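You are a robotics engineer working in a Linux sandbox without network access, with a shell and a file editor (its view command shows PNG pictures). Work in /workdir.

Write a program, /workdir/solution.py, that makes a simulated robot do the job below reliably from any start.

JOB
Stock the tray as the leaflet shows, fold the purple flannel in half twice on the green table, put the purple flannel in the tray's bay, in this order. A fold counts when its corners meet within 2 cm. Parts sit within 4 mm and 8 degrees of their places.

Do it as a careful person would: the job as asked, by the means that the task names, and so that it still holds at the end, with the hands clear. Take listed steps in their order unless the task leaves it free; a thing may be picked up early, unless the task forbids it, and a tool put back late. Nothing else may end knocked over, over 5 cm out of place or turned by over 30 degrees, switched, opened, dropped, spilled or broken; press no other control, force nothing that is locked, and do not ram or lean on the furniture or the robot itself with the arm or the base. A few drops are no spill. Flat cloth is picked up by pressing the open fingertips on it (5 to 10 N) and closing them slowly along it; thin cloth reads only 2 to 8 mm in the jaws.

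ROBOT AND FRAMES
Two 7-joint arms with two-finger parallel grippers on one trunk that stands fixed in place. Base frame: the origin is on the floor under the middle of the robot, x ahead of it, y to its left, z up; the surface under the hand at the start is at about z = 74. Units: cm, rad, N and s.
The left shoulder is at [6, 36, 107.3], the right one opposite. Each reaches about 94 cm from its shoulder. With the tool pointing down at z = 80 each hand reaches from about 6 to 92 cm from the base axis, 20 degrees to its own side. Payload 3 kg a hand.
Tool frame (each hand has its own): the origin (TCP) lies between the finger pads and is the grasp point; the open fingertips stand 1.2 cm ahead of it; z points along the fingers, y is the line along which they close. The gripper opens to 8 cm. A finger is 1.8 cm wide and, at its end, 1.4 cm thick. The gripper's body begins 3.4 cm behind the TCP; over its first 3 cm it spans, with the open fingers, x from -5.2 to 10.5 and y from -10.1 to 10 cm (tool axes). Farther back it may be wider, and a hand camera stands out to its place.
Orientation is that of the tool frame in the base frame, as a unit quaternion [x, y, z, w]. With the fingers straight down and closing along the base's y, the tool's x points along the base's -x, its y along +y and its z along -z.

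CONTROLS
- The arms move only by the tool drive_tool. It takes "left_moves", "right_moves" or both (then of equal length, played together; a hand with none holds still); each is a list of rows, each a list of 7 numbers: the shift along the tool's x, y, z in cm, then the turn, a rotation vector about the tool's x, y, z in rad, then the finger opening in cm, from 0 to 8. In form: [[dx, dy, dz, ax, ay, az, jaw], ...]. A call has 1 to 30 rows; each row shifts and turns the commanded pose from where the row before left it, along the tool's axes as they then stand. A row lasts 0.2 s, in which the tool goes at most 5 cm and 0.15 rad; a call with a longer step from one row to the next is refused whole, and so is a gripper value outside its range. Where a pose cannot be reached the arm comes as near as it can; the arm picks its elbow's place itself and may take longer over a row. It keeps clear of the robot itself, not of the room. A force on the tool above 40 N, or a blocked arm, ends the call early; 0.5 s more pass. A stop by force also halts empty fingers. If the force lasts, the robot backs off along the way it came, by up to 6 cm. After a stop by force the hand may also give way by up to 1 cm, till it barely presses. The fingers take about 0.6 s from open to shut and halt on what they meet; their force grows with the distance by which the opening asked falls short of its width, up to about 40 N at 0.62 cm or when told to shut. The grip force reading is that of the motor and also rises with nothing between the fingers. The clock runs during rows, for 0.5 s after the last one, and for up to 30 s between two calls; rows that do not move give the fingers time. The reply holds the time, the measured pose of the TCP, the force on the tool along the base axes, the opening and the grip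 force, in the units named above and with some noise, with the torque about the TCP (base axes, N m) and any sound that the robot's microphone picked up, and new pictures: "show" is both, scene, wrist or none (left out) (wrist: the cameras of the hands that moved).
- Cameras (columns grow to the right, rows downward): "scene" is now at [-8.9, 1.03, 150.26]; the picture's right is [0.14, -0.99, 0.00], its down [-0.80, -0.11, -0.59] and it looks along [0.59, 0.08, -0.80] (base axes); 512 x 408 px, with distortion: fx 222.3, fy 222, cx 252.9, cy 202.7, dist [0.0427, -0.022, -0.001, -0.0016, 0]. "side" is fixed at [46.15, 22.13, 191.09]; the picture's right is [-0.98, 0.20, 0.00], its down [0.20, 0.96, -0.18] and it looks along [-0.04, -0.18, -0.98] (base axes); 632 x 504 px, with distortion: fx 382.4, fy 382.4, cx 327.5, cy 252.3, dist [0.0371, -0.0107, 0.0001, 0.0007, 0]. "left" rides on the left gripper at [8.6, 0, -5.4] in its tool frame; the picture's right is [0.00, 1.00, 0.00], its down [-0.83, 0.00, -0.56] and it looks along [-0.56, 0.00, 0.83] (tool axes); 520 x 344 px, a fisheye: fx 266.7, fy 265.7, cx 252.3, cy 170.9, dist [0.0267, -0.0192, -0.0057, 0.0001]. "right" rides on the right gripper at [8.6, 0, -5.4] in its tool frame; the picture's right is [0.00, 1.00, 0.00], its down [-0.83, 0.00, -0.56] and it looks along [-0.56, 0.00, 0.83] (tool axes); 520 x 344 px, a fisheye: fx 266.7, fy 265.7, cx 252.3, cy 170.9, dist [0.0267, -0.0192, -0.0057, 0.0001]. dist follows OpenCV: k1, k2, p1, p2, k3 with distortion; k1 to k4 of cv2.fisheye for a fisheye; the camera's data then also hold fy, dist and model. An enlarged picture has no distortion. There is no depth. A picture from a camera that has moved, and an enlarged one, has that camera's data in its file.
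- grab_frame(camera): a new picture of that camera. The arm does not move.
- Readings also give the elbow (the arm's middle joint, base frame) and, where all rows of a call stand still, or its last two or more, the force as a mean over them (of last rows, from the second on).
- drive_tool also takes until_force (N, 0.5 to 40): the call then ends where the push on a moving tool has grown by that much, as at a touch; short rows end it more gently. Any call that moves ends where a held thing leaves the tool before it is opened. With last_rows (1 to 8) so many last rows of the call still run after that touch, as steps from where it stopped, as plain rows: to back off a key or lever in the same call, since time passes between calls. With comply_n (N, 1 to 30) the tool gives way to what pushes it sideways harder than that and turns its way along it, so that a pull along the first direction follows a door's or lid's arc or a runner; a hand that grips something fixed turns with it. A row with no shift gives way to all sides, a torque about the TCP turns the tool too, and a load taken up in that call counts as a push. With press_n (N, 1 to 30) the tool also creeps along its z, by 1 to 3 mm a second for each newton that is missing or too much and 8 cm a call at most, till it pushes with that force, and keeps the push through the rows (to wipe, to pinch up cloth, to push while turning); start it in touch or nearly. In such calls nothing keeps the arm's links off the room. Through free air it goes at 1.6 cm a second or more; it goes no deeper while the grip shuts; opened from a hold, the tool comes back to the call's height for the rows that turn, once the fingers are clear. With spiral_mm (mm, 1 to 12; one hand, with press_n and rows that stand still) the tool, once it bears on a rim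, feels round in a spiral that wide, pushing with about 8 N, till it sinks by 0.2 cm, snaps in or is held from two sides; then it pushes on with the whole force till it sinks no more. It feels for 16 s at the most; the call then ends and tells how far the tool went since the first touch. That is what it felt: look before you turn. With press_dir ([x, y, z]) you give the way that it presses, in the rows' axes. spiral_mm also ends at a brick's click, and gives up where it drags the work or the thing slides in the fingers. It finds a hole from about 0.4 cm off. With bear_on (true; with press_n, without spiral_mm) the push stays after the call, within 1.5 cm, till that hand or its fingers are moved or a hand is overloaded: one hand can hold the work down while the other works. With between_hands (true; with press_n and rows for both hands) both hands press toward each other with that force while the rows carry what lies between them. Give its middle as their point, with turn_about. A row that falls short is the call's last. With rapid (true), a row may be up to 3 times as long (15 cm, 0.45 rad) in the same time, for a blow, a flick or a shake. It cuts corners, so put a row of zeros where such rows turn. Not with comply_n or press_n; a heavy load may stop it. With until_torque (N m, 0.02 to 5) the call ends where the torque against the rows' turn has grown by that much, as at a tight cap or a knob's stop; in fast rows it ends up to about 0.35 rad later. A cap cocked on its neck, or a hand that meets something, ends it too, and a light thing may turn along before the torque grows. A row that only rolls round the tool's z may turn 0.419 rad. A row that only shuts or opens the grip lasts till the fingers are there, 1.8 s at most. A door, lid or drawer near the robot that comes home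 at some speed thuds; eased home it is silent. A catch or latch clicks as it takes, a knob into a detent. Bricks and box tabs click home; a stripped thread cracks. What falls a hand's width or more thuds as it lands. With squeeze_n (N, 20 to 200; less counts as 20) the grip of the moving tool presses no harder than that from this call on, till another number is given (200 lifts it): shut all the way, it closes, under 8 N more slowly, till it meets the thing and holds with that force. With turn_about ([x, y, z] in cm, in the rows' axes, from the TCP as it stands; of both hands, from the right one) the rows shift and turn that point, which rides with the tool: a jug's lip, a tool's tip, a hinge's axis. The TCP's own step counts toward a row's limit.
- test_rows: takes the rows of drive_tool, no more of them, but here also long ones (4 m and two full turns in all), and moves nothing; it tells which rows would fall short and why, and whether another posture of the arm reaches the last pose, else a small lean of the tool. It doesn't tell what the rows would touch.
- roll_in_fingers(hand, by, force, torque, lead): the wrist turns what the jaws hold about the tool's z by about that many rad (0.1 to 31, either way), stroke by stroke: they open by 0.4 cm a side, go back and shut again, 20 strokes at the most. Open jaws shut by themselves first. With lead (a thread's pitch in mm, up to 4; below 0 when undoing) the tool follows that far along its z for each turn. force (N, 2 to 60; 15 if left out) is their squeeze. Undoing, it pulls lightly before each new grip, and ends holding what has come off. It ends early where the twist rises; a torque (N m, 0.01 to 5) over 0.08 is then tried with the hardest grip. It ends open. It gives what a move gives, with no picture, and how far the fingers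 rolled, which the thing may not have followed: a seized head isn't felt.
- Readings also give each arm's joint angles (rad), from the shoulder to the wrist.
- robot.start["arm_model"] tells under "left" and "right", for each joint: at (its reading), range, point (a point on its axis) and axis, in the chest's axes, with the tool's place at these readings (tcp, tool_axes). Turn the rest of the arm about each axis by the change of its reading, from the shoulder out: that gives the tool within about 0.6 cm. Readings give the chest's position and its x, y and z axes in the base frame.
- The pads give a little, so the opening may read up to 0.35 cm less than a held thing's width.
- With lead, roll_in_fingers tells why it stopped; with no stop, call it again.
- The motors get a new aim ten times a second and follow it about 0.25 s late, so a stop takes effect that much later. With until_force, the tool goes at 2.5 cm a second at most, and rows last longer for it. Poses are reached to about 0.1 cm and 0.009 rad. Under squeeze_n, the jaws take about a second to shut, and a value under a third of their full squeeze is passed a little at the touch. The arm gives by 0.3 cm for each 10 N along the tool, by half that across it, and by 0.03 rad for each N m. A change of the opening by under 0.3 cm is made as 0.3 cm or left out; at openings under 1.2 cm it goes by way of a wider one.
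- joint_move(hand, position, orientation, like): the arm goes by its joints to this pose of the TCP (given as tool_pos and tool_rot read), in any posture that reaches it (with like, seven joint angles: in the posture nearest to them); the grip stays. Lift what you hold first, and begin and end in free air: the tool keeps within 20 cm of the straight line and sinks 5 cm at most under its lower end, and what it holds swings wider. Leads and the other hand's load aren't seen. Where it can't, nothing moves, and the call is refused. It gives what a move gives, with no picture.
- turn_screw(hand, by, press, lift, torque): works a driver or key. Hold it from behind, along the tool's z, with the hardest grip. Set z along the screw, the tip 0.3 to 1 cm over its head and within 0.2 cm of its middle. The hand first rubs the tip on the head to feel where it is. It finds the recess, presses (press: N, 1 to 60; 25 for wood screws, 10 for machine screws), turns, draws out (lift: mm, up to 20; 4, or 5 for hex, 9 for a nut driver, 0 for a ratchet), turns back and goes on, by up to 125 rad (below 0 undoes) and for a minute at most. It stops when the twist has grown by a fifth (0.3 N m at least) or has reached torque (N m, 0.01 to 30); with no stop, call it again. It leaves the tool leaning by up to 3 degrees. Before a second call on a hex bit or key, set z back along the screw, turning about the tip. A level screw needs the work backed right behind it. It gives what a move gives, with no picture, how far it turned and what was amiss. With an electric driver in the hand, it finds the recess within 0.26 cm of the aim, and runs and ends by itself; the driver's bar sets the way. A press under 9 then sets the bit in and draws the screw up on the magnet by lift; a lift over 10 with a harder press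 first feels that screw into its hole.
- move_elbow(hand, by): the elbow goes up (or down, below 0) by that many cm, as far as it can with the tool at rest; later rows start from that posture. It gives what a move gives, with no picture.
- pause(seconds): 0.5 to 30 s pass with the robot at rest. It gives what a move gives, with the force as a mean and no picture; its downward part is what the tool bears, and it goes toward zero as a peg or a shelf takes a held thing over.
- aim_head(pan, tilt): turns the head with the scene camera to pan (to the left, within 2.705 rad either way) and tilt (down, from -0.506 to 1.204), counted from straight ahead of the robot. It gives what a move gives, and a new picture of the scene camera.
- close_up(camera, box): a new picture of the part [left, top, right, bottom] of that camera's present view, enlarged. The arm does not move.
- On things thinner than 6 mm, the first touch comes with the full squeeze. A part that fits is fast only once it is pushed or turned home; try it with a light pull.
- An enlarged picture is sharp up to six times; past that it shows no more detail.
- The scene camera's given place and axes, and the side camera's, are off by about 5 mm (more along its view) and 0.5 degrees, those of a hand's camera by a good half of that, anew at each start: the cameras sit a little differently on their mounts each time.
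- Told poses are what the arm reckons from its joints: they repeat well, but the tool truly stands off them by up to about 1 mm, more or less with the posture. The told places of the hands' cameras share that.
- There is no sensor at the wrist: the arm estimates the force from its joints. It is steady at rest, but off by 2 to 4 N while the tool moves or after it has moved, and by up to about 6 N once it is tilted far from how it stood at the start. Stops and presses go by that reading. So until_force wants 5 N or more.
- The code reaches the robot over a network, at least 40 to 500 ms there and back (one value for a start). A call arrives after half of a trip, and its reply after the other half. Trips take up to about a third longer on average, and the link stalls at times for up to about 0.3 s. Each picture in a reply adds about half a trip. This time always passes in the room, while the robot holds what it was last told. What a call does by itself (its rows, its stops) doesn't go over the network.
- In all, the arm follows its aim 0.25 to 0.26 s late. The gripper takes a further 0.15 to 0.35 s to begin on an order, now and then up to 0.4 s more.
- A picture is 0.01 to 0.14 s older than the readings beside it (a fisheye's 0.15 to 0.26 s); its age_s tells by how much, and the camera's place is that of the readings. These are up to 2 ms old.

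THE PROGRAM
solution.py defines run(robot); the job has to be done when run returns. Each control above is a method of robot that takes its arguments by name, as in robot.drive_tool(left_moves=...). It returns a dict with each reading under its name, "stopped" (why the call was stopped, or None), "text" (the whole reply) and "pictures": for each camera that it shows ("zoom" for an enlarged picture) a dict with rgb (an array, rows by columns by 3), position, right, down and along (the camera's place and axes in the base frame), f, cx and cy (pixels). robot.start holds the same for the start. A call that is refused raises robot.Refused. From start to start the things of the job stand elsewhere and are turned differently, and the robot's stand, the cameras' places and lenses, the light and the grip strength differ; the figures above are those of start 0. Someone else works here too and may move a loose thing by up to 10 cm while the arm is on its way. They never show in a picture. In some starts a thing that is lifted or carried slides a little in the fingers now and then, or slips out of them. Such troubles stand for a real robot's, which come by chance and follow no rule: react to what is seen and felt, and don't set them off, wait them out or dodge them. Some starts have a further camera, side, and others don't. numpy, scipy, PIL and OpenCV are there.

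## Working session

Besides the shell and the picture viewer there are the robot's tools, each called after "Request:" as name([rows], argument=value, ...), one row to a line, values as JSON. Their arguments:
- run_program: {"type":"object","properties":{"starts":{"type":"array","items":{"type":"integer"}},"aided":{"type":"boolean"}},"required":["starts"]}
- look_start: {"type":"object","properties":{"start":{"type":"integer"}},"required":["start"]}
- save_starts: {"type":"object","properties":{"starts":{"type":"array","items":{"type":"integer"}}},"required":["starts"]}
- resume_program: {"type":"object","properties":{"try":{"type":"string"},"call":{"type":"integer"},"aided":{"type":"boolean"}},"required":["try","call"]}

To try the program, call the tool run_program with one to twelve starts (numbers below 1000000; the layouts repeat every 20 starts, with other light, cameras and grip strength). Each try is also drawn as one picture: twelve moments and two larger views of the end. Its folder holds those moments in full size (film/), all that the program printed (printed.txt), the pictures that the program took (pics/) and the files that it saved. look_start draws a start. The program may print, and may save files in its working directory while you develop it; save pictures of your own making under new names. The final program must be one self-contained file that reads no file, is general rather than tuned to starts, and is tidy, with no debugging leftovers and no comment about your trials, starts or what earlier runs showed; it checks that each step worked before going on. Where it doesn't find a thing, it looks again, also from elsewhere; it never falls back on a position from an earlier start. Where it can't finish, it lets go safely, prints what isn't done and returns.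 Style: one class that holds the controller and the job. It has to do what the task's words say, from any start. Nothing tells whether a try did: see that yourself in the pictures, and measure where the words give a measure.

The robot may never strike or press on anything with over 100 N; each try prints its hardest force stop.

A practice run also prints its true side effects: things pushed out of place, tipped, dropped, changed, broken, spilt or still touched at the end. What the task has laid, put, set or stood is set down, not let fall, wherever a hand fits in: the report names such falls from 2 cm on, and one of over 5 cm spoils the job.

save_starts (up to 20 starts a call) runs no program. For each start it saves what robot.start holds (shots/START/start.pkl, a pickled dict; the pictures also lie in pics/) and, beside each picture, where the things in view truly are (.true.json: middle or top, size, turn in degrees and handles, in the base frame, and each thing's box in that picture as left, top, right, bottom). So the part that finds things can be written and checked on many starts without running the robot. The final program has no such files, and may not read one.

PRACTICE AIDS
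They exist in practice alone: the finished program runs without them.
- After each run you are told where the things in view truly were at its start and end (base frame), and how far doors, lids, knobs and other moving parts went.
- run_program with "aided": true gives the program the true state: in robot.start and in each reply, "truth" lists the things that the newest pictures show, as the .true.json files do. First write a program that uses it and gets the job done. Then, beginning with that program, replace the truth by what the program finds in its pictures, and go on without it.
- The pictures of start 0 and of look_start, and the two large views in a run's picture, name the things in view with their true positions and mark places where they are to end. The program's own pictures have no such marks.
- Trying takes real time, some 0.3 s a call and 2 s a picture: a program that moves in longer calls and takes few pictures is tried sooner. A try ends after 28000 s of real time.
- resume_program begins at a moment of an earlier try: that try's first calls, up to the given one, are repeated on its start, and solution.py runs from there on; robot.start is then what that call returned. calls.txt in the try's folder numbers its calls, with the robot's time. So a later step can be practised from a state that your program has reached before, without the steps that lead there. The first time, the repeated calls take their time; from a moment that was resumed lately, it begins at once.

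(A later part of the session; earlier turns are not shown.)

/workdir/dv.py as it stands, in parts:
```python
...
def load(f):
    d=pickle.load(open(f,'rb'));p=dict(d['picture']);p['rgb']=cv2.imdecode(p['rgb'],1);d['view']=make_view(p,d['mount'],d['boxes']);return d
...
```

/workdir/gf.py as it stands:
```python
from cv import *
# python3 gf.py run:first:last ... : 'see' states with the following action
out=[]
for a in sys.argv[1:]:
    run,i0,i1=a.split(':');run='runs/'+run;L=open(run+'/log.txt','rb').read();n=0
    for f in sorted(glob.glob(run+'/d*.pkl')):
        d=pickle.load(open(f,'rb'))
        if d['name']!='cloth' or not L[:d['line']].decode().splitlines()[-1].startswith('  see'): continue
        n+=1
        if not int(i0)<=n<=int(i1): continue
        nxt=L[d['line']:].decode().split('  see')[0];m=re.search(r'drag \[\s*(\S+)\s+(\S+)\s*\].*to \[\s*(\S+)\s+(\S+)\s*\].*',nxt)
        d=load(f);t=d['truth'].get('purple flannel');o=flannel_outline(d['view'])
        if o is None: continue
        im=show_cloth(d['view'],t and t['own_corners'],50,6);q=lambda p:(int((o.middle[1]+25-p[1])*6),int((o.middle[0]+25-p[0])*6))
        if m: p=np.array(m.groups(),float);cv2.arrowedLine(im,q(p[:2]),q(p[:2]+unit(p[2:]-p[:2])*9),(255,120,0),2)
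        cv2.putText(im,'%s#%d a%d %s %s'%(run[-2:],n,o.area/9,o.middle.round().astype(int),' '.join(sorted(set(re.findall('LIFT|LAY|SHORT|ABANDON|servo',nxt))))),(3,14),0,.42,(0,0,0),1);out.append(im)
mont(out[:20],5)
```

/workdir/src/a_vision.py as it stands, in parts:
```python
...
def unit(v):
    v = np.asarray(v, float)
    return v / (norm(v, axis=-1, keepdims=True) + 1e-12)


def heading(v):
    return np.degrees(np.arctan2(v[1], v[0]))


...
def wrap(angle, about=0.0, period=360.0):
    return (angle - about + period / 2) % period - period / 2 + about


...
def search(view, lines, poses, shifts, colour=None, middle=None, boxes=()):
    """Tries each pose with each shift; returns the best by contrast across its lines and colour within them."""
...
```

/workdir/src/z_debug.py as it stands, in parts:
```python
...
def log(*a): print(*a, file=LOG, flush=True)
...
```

```bash
cd /workdir; for s in runs/026_*; do echo $s $(grep -m1 'FINAL soap' $s/log.txt) / $(grep -m1 'FINAL dish' $s/log.txt) $(grep -c '^soap t' $s/log.txt); done; awk '/^soap t/{f=1} f' runs/026_start66/log.txt | awk '/^FINAL/{exit} 1' | cut -c1-130 | head -70
```

```text
runs/026_start62 FINAL soap [ 0. 0.28 -0. ] yaw 180.0 tilt 0 / FINAL dish [ 0.1 -0.02 0. ] yaw 0.0 tilt 0 1
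runs/026_start63 FINAL soap [0.4 0.18 0. ] yaw 1.0 tilt 0 / FINAL dish [ 0. -0.02 0. ] yaw 181.0 tilt 0 1
runs/026_start64 FINAL soap [-0.2 -0.02 0. ] yaw -4.0 tilt 0 / FINAL dish [0.1 0.08 0. ] yaw 0.0 tilt 0 1
runs/026_start65 FINAL soap [0.1 0.08 0. ] yaw 3.0 tilt 0 / FINAL dish [ 0. -0.02 0. ] yaw 1.0 tilt 0 1
runs/026_start66 FINAL soap [0. 0.18 0. ] yaw 1.0 tilt 0 / FINAL dish [0. 0.08 0. ] yaw 180.0 tilt 0 6
runs/026_start67 FINAL soap [-0.1 0.18 0. ] yaw 1.0 tilt 0 / FINAL dish [-0. -0.02 0. ] yaw 181.0 tilt 0 1
runs/026_start68 FINAL soap [0. 0.38 0. ] yaw 1.0 tilt 0 / FINAL dish [0. 0.08 0. ] yaw 180.0 tilt 0 2
runs/026_start69 FINAL soap [ 0. -0.02 0. ] yaw 181.0 tilt 0 / FINAL dish [ 0.1 -0.02 0. ] yaw 0.0 tilt 0 1
runs/026_start70 FINAL soap [ 0.2 -0.02 -0. ] yaw 180.0 tilt 0 / FINAL dish [ 0.1 -0.02 0. ] yaw 181.0 tilt 0 2
runs/026_start71 FINAL soap [ 0.1 -0.02 -0. ] yaw 181.0 tilt 0 / FINAL dish [0.1 0.08 0. ] yaw 181.0 tilt 0 1
runs/026_start72 FINAL soap [ 0. -0.02 0. ] yaw 182.0 tilt 0 / FINAL dish [0. 0.08 0. ] yaw 181.0 tilt 0 1
runs/026_start73 FINAL soap [0. 0.28 0. ] yaw 2.0 tilt 0 / FINAL dish [ 0. -0.02 0. ] yaw 1.0 tilt 0 1
soap t 255.3
  plan cost 3.0 pitch 0 yaw -29 place yaw 0
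  sight soap 0.79 E[0.07 0.01 0.  ] y-0 t0/0
  held 0.55 0.91 0.94 dev [-0.26  0.05  0.2 ][-0.  1.  0.] E[ 0.26 -0.08 -0.17] y-0 t1/0
  grip 3.52 40.2
  STOP stopped in row 14 (left hand): the held thing left the tool; the commanded pose is now the measured one
  LOST 0.0
  sight soap 0.88 E[0.05 0.01 0.  ] y1 t0/0
  check [ -2.68 -18.75  -0.5 ] turn -83.2 doubt 0
soap t 274.9
  plan cost 1.5 pitch 0 yaw 7 spot [60.51 25.01 74.6 ] tilt 0
  sight soap 0.79 E[ 0.07  0.03 -0.03] y1 t16/0
  plan cost 1.5 pitch 0 yaw 7 spot [60.51 25.01 74.6 ] tilt 0
  sight soap 0.82 E[0.02 0.   0.  ] y1 t0/0
  plan cost 1.5 pitch 0 yaw 7 spot [60.51 25.01 74.6 ] tilt 0
  sight soap 0.78 E[ 0.09  0.05 -0.02] y1 t16/0
  plan cost 1.5 pitch 0 yaw 7 spot [60.51 25.01 74.6 ] tilt 0
  sight soap 0.82 E[0.02 0.05 0.  ] y1 t0/0
  plan cost 1.5 pitch 0 yaw 7 spot [60.51 25.01 74.6 ] tilt 0
  sight soap 0.80 E[0.38 0.08 0.25] y-0 t39/0
  plan cost 2.3 pitch 0 yaw 6 spot [60.51 25.01 74.6 ] tilt 0
  sight soap 0.86 E[0.02 0.04 0.  ] y-0 t0/0
  plan cost 1.6 pitch 0 yaw 6 spot [60.51 25.01 74.6 ] tilt 0
  sight soap 0.70 E[-0.08  0.07  0.  ] y0 t0/0
  held 0.47 0.62 0.53 dev [-0.22 -0.03  0.11][0. 0. 0.] E[ 0.15  0.04 -0.09] y0 t0/0
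  grip 5.54 40.0
  held 0.65 0.73 0.83 dev [-0.4  -0.01 -0.01][-0.  9.  0.] E[ 0.26 -0.05  0.05] y1 t9/0
  down (0, 0) above 0.33 [-2.2, 1.1, 0.5]
  sight soap 0.86 E[0.07 0.04 0.  ] y0 t0/0
  check [  4.86 -15.25  -0.5 ] turn -89.8 doubt 0
soap t 318.8
  plan cost 3.2 pitch 0 yaw -90 place yaw 0
  sight soap 0.95 E[ 0.01 -0.    0.15] y-0 t11/0
  plan cost 1.0 pitch 0 yaw -90 spot [60.51 25.01 74.6 ] tilt 0
  sight soap 0.87 E[-0.01  0.03  0.19] y0 t15/0
  held 0.95 0.59 0.97 dev [0.2  0.01 0.44][  0. -13.   0.] E[ 0.03 -0.13 -0.22] y0 t2/0
  grip 3.52 39.9
  held 0.70 0.49 0.60 dev [-0.88  0.09  0.95][ -0. -12.  -0.] E[ 1.18  0.03 -0.71] y1 t12/15
  down (0, 0) above -0.80 [-0.2, 1.2, 1.1]
  sight soap 0.93 E[0.05 0.04 0.  ] y0 t0/0
  check [  4.03 -15.34  -0.5 ] turn -0.0 doubt 0
soap t 346.7
  plan cost 3.1 pitch 0 yaw 0 place yaw 0
  sight soap 0.91 E[0.08 0.02 0.08] y-0 t10/0
  plan cost 1.0 pitch 0 yaw -0 spot [60.51 25.01 74.6 ] tilt 0
  sight soap 0.95 E[0.1  0.02 0.08] y-0 t10/0
  held 0.75 0.85 0.93 dev [0.04 0.01 0.24][-0. -8.  0.] E[ 0.25  0.06 -0.19] y-0 t2/0
  grip 3.49 39.8
  held 0.65 0.62 0.60 dev [0.02 0.04 0.02][-0. -3.  0.] E[0.14 0.06 0.04] y0 t3/10
  down (0, 0) above 0.39 [1.0, 0.6, 0.1]
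  sight soap 0.91 E[0.07 0.01 0.  ] y0 t0/0
  check [  5.05 -15.27  -0.5 ] turn 0.1 doubt 0
soap t 371.2
  plan cost 3.1 pitch 0 yaw 0 place yaw 0
  sight soap 0.91 E[0.07 0.01 0.08] y0 t10/0
  plan cost 1.0 pitch 0 yaw 0 spot [60.51 25.01 74.6 ] tilt 0
  sight soap 0.94 E[0.06 0.   0.08] y0 t10/0
  held 0.72 0.80 0.91 dev [ 0.03 -0.02  0.19][-0. -9.  0.] E[ 0.23  0.   -0.23] y-0 t1/0
  grip 3.52 39.4
  held 0.65 0.64 0.56 dev [-0.04  0.04 -0.09][-0. -3.  0.] E[0.1  0.03 0.08] y-0 t3/11
  down (0, 0) above 0.40 [0.8, 1.4, 0.9]
  sight soap 0.92 E[0.04 0.   0.  ] y0 t0/0
  check [  5.03 -15.28  -0.5 ] turn 0.2 doubt 0
soap t 395.7
  plan cost 3.1 pitch 0 yaw 0 place yaw 0
  sight soap 0.78 E[ 0.1  -0.03  0.  ] y0 t0/0
  held 0.75 0.89 0.87 dev [-0.16 -0.05  0.16][ 0.  1. -0.] E[ 0.28 -0.03 -0.16] y-0 t1/0
  grip 3.52 40.1
  held 0.79 0.58 0.87 dev [-0.09  0.05  0.55][-0.  1. -0.] E[ 0.23  0.07 -0.01] y1 t10/10
  tray 0.91 E[0.1  0.13 0.  ] y0 t0/0
```

```bash
cd /workdir; python3 gf.py 026_start69:1:10 026_start70:3:12; grep -E '^state|drag|LAY|SHORT|STOP|ABANDON' runs/026_start69/log.txt | cut -c1-120 | head -34
```

```text
state 0 t 407.1 area 333 [25.62 16.88] fill 0.77
  drag [ 50.84 -43.79] flaw 1.0 to [ 61.5 -72. ] turn 67  
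state 0 t 435.5 area 553 [27.85 26.91] fill 0.74
  drag [ 63.56 -36.59] flaw 2.2 to [61.5 -6. ] turn 24  
state 0 t 459.9 area 716 [26.74 30.51] fill 0.88
  drag [ 65.4 -43.7] flaw 1.2 to [ 61.5 -72. ] turn -27  
state 0 t 484.2 area 730 [30.7  26.82] fill 0.89
  drag [ 83.25 -55.35] flaw 0.8 to [61.5 -6. ] turn 127  
state 0 t 511.7 area 852 [29.99 30.17] fill 0.94
  drag [ 70.66 -44.61] flaw 0.8 to [ 61.5 -72. ] turn -45  
state 0 t 536.1 area 834 [29.65 30.43] fill 0.92
  drag [ 48.75 -46.05] flaw 1.8 to [61.5 -6. ] turn -48  
state 0 t 561.4 area 851 [29.79 30.31] fill 0.94
  LAY FLAT False
state 0 t 608.1 area 860 [29.97 30.29] fill 0.95
  drag [ 46.61 -25.24] flaw 1.0 to [ 58.5 -72. ] turn 41  
state 0 t 633.5 area 860 [30.22 30.04] fill 0.95
  drag [ 78.68 -53.58] flaw 1.2 to [70.5 -6. ] turn 109  
state 0 t 660.7 area 852 [29.94 30.18] fill 0.94
  drag [ 71.1  -45.05] flaw 1.0 to [ 61.5 -72. ] turn -30  
state 0 t 685.1 area 842 [29.86 30.43] fill 0.93
  drag [ 72.21 -34.36] flaw 1.7 to [61.5 -6. ] turn 51  
state 0 t 709.5 area 842 [29.83 30.49] fill 0.93
  drag [ 70.96 -44.52] flaw 0.9 to [ 61.5 -72. ] turn -47  
state 0 t 733.8 area 839 [29.68 30.63] fill 0.92
  drag [ 69.71 -33.67] flaw 1.8 to [61.5 -6. ] turn 43  
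state 0 t 758.4 area 840 [30.44 29.87] fill 0.92
  drag [ 52.42 -33.46] flaw 4.0 to [ 61.5 -72. ] turn 54  
state 0 t 783.3 area 878 [29.75 30.09] fill 0.98
  drag [ 62.23 -39.43] flaw 1.3 to [61.5 -6. ] turn 18  
state 0 t 808.0 area 892 [29.96 30.31] fill 0.98
  drag [ 82.89 -23.55] flaw 1.0 to [ 70.5 -72. ] turn -115  
```

View /workdir/v/a.png

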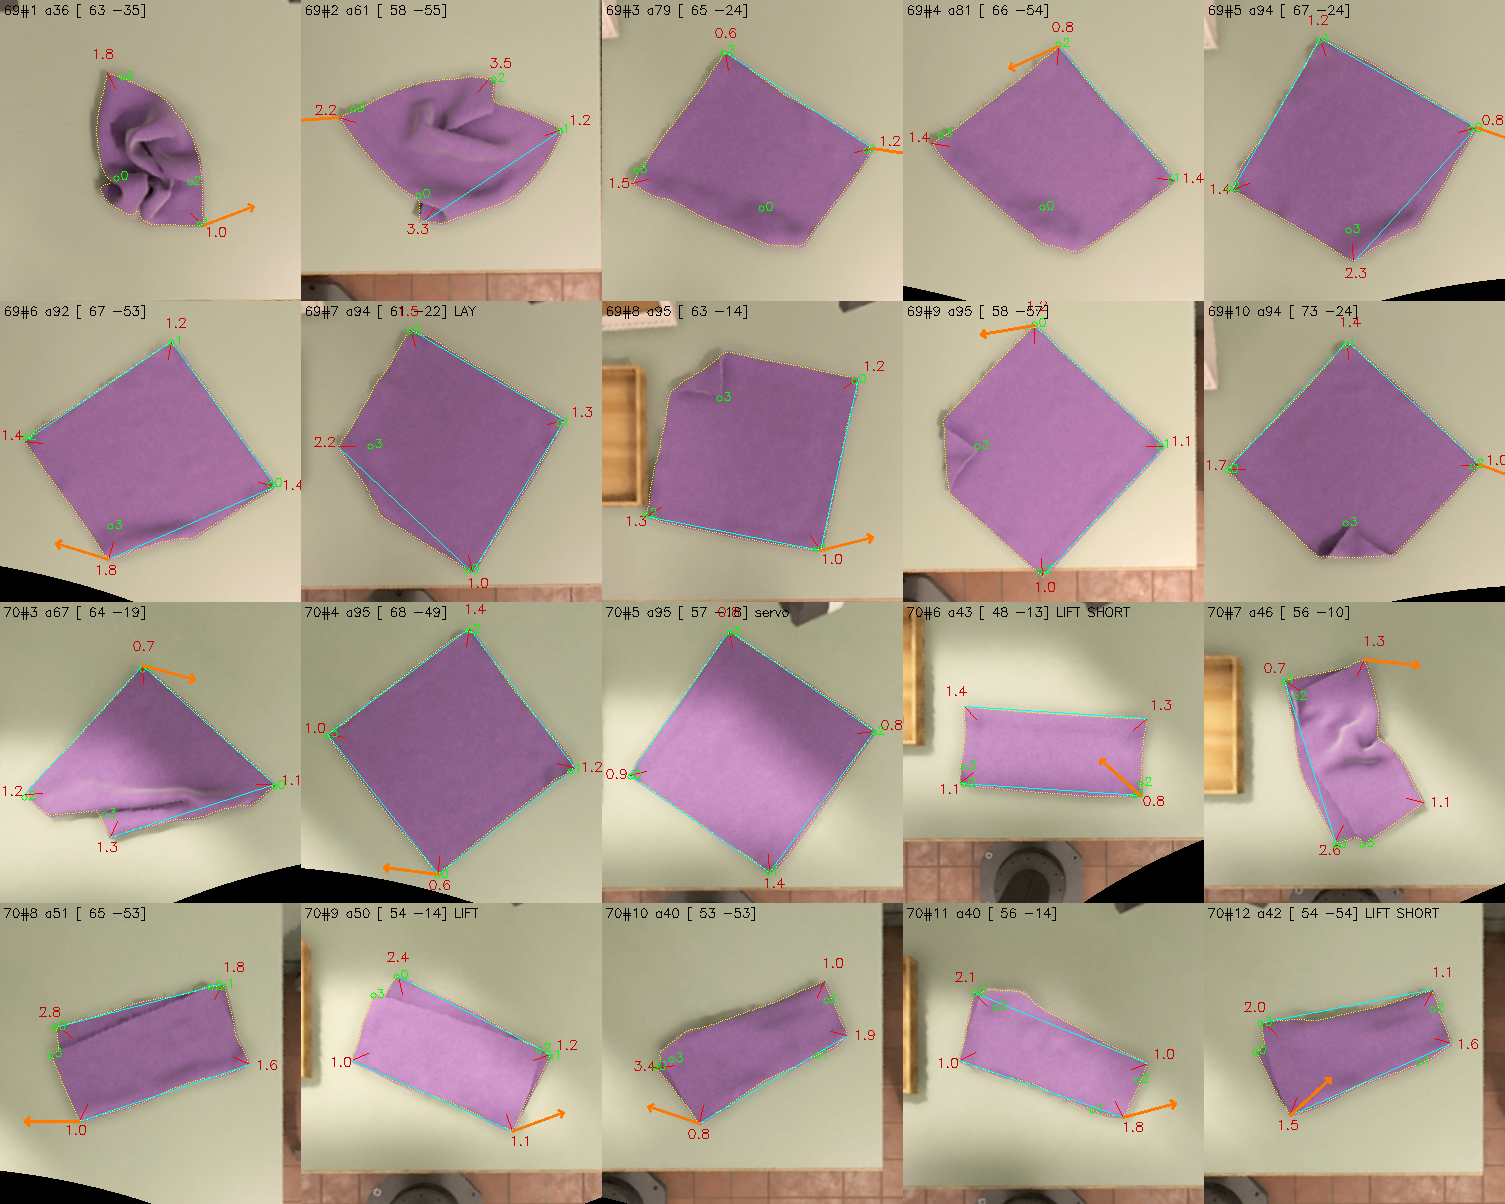

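```bash
cd /workdir; grep -E '^state|drag|LAY|SHORT|STOP|ABANDON|press|eased|pinch|servo|lying| end ' runs/026_start70/log.txt | cut -c1-170 | sed -n 17,62p; python3 cv.py 'servo|lying' 4 26 runs/026_start70; cat cv.py; grep -n -E 'drive_tool|grab' runs/026_start70/calls.txt | tail -3 | cut -c1-150
```

```text
state 0 t 465.6 area 862 [29.58 29.58] fill 0.98
    press [-1.0, 0.7, 9.2] [0.2, -0.3, 7.3]
    pinch 1 0.47 0.49
  lying open 0.5 own [[49.8, 2.0, 81.4], [49.7, -23.5, 81.4], [43.6, -27.3, 74.3], [45.7, 2.4, 74.3]]
  lying open 0.5 own [[49.8, 2.0, 81.4], [49.7, -23.5, 81.4], [43.6, -27.3, 74.3], [45.7, 2.4, 74.3]]
    servo left None
  servo open 0.46 own [[46.7, 1.5, 79.4], [45.9, -24.7, 79.5], [43.6, -27.3, 74.3], [45.7, 2.4, 74.3]]
    servo right [-0.86  0.18]
  servo open 0.46 own [[46.7, 1.5, 79.4], [45.9, -24.7, 79.5], [43.6, -27.3, 74.3], [45.7, 2.4, 74.3]]
    end [ 43.59 -11.68  76.8 ] {'left': array([42.08,  2.43]), 'right': array([ 40.65, -26.97])}
state 1 t 519.7 area 394 [13.5  30.23] fill 0.97
    press [-3.7, 1.0, 15.8]
    eased [-1.6, 0.6, 19.4]
    pinch 1 0.65
  drag [ 41.19 -27.14] flaw 0.8 to [65.5  0. ] turn 4 LIFT FLIP
  SHORT [1.26 0.36] [array([64.67, -0.93, 85.31])]
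state 0 t 554.7 area 418 [29.3 16.8] fill 0.85
    press [-0.9, -0.3, 7.6]
    pinch 1 0.44
  drag [ 71.84 -11.44] flaw 1.3 to [ 65.5 -67. ] turn -80  
state 0 t 582.9 area 459 [16.17 30.63] fill 0.93
    press [-0.9, 2.1, 11.2]
    pinch 1 0.65
  drag [ 53.99 -41.28] flaw 1.0 to [53.5  0. ] turn -47  
state 0 t 609.7 area 457 [16.09 30.65] fill 0.93
    press [-1.4, 1.2, 10.5]
    pinch 1 0.62
  drag [ 40.6  -24.74] flaw 1.1 to [ 56.5 -67. ] turn 40 LIFT 
state 0 t 642.5 area 363 [14.25 30.82] fill 0.83
    press [-1.8, 0.2, 9.8]
    pinch 1 0.6
  drag [ 41.41 -44.6 ] flaw 0.8 to [56.5  0. ] turn -41  
state 0 t 670.1 area 363 [14.04 30.78] fill 0.84
    press [-1.0, 0.3, 14.5]
    eased [0.2, -0.5, 17.8]
    pinch 1 0.47
  drag [ 45.49 -25.49] flaw 1.8 to [ 56.5 -67. ] turn 44  
state 0 t 699.1 area 378 [15.71 30.82] fill 0.78
    press [-0.3, 1.4, 10.9]
    pinch 1 0.68
  drag [ 43.53 -43.04] flaw 1.5 to [ 65.5 -67. ] turn -37 LIFT FLIP
  SHORT [0.83 0.28] [array([ 64.94, -65.77,  85.02])]
state 0 t 735.6 area 244 [22.6  14.87] fill 0.73
    press [2.2, 1.8, 10.4]
    pinch 1 0.6
  drag [ 66.82 -53.08] flaw 1.7 to [56.5  0. ] turn 59  
from dv import *
def show_cloth(v,C=None,size=50,px=9,centre=None,marks=()):
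    o=flannel_outline(v)
    c=centre if centre is not None else o.middle if o is not None else v.eye[:2]
    xs=c[0]-span(size/2,1/px);ys=c[1]-span(size/2,1/px);P=project(v,at(grid(xs,ys),74.3));im=(sample(v.rgb,P)*in_picture(v,P)[...,None]).astype(np.uint8)
    im=np.uint8(255*(im/255.)**.7)
    q=lambda p:(int((ys[0]-p[1])*px),int((xs[0]-p[0])*px))
    if o is not None:
        for p,s in zip(o.points[::2],o.seen[::2]): im[np.clip(q(p)[1],0,len(im)-1),np.clip(q(p)[0],0,len(im)-1)]=(255,255,0) if s else (0,0,255)
        K=outline_corners(o)
        for k in K: cv2.line(im,q(k.tip),q(k.tip+3*k.inward),(255,0,0),1);cv2.putText(im,'%.1f'%k.flaw,q(k.tip-2.5*k.inward+(0,1.5)),0,.45,(200,0,0),1)
        for a,b in flannel_edges(o,K): cv2.line(im,q(a.tip),q(b.tip),(0,255,255),1)
    if C is not None:
        for i,p in enumerate(C): cv2.circle(im,q(p),3,(0,255,0),1);cv2.putText(im,str(i),q(np.array(p[:2])+(-.3,-.6)),0,.4,(0,255,0),1)
    for p in marks: cv2.drawMarker(im,q(p),(255,128,0),0,8)
    return im
def mont(out,cols,f='v/a.png'):
    while len(out)%cols: out.append(out[0]*0)
    cv2.imwrite(f,np.vstack([np.hstack(out[i:i+cols]) for i in range(0,len(out),cols)])[...,::-1])
if __name__=='__main__':
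    # python3 cv.py regex cols size run...
    out=[];size=int(sys.argv[3]);cols=int(sys.argv[2])
    for run in sys.argv[4:]:
        L=open(run+'/log.txt','rb').read()
        for f in sorted(glob.glob(run+'/d*.pkl')):
            d=pickle.load(open(f,'rb'));line=L[:d['line']].decode().splitlines()[-1]
            if d['name']=='cloth' and re.search(sys.argv[1],line+' '+f[-8:]) and len(out)<24:
                d=load(f);t=d['truth'].get('purple flannel');im=show_cloth(d['view'],t and t['own_corners'],size,1500//cols/size,d.get('centre'),d.get('marks',()))
                cv2.putText(im,run.split('start')[-1]+' '+f[-7:-4]+line[:22],(3,14),0,.45,(0,0,0),1);out.append(im)
    mont(out,cols)
364:364 839.2 s drive_tool
365:365 841.2 s drive_tool
366:366 844.5 s drive_tool
```

View /workdir/v/a.png

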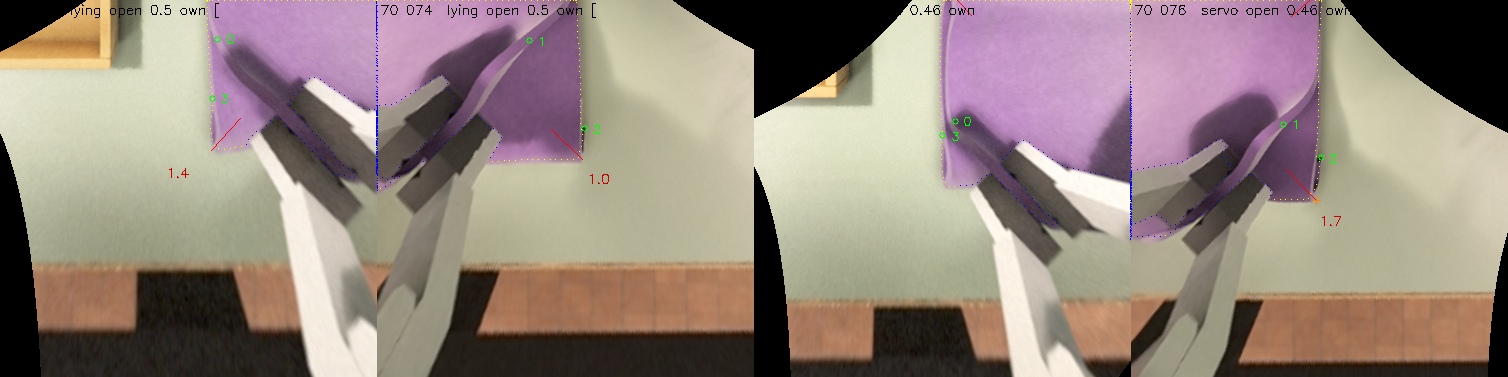

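```bash
cd /workdir; ls; cat runs/026_start70/calls.txt | awk '$2>455 && $2<525' | cut -c1-60 | tr '\n' ';'; ls m_*.py | head; 
```

```text
base.py
build.py
cam.py
cv.py
dv.py
e1.py
e10.py
e11.py
e12.py
e2.py
e3.py
e4.py
e5.py
e6.py
e7.py
e8.py
e9.py
ed.py
fitlib.py
g1.py
g2.py
g3.py
g4.py
g5.py
ga.py
gb.py
gc.py
gd.py
ge.py
gf.py
ik.py
lab.pkl
lab_bands.pkl
lab_cases.pkl
m.py
m_cloth.py
m_exp.py
mont.py
p1.py
p2.py
p3.py
p4.py
p5.py
p6.py
p7.py
p8.py
pics
runs
shots
solution.py
src
src_bak1
src_bak2
start0
summ.py
t1.py
t10.py
t11.py
t12.py
t13.py
t14.py
t15.py
t16.py
t17.py
t18.py
t19.py
t2.py
t20.py
t21.py
t22.py
t23.py
t24.py
t3.py
t4.py
t5.py
t6.py
t7.py
t8.py
t9.py
tt.py
v
211 457.0 s drive_tool;212 459.0 s drive_tool;213 462.3 s drive_tool;214 465.6 s drive_tool;215 465.9 s grab_frame;216 469.5 s drive_tool;217 469.7 s grab_frame;218 475.1 s drive_tool;219 475.4 s grab_frame;220 477.4 s drive_tool;221 477.6 s grab_frame;222 478.1 s grab_frame;223 479.8 s drive_tool;224 482.8 s drive_tool;225 489.6 s drive_tool;226 490.5 s drive_tool;227 497.4 s drive_tool;228 500.1 s drive_tool;229 500.4 s grab_frame;230 500.8 s grab_frame;231 502.8 s drive_tool;232 503.0 s grab_frame;233 503.5 s grab_frame;234 505.5 s drive_tool;235 507.9 s drive_tool;236 511.3 s drive_tool;237 515.6 s drive_tool;238 519.7 s drive_tool;239 520.0 s grab_frame;240 524.5 s drive_tool;241 524.8 s grab_frame;m_cloth.py
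m_exp.py
```

```bash
cd /workdir; cat > t25.py <<'E'
from dv import *
np.set_printoptions(precision=1,suppress=True,linewidth=200)
R=[]
for f in sorted(glob.glob('runs/02[56]_*/log.txt')):
    S=open(f).read().split('  see open ')[1:]
    d=pickle.load(open(sorted(glob.glob(f[:-7]+'d*.pkl'))[-1],'rb'));tr=d['tray'];front=tr[0,3]-26;side=tr[1,3]-18
    for a,b in zip(S,S[1:]):
        m=re.search(r'drag \[\s*(\S+)\s+(\S+)\s*\].*to \[\s*(\S+)\s+(\S+)\s*\]',a)
        try: o1,o2=float(a.split()[0]),float(b.split()[0])
        except: continue
        if not m or 'LIFT' in a or min(o1,o2)<0.75: continue
        A,B=[np.array(eval(re.search(r'own (\[\[.*\]\])',x)[1]))[:,:2] for x in(a,b)];p=np.array(m.groups(),float);k=norm(A-p[:2],axis=1).argmin()
        if norm(A[k]-p[:2])>2: continue
        R.append((p[:2],unit(A.mean(0)-A[k]),p[2:],unit(B.mean(0)-B[k]),B[k],front,side,tr[1,3]-101))
for Lg in (12,16,20,24,28):
    E=[];T=[]
    for tip,inw,tg,inw2,tip2,front,side,right in R:
        bend=np.clip(tip-9*inw,(front+9,right+6),(np.inf,side-9));tail=tip+Lg*inw;s=tip+3*inw
        for t in np.linspace(0,1,13):
            q=(1-t)**2*s+2*t*(1-t)*bend+t*t*tg;tail=q+Lg*unit(tail-q)
        turn=wrap(heading(tail-tg)-heading(inw));E.append(np.sign(turn)*wrap(heading(inw2)-heading(tail-tg)));T.append(((tip2-tg)@inw2,turn))
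    print(Lg,len(E),'mean %.1f sd %.1f'%(np.mean(E),np.std(E)),np.mean(T,0)[0])
print(np.array(E).round(),np.array(T)[:,1].round())
E
python3 t25.py
```

```text
12 54 mean -6.6 sd 8.5 -2.639736250361265
16 54 mean -2.5 sd 6.6 -2.639736250361265
20 54 mean 1.6 sd 4.8 -2.639736250361265
24 54 mean 5.5 sd 4.3 -2.639736250361265
28 54 mean 9.2 sd 5.7 -2.639736250361265
[14.  7. 13. 10. 15.  8. 10. -1.  5.  4. 10. -0.  9. 10.  7.  5. 13. 21.  3. 22. 16.  5.  9.  8.  9.  7.  7.  6.  6.  5. 13. 11. 10.  9. 16. -7. 13.  7. 15.  3.  3. 12. 21.  6.  4. 18.  9. 11. 10.
 10.  5.  4. 11. 21.] [ 36. -52.  82. -19. 102.  27.  49.   8. -10.  19. -23. -62. -22. 102.  82.  18.  85.  82.  -7.  87.  82.  -5.  14. -13.  10.  -8.   6.  -5.   3.  -1.  84. 103. -51. -64.  77.  10.  78. -65. -89.
  -7.   5.  -4.  92. -18.  54.  72.  -9.  20. -18.  15.   9. -69. -28. 102.]
```

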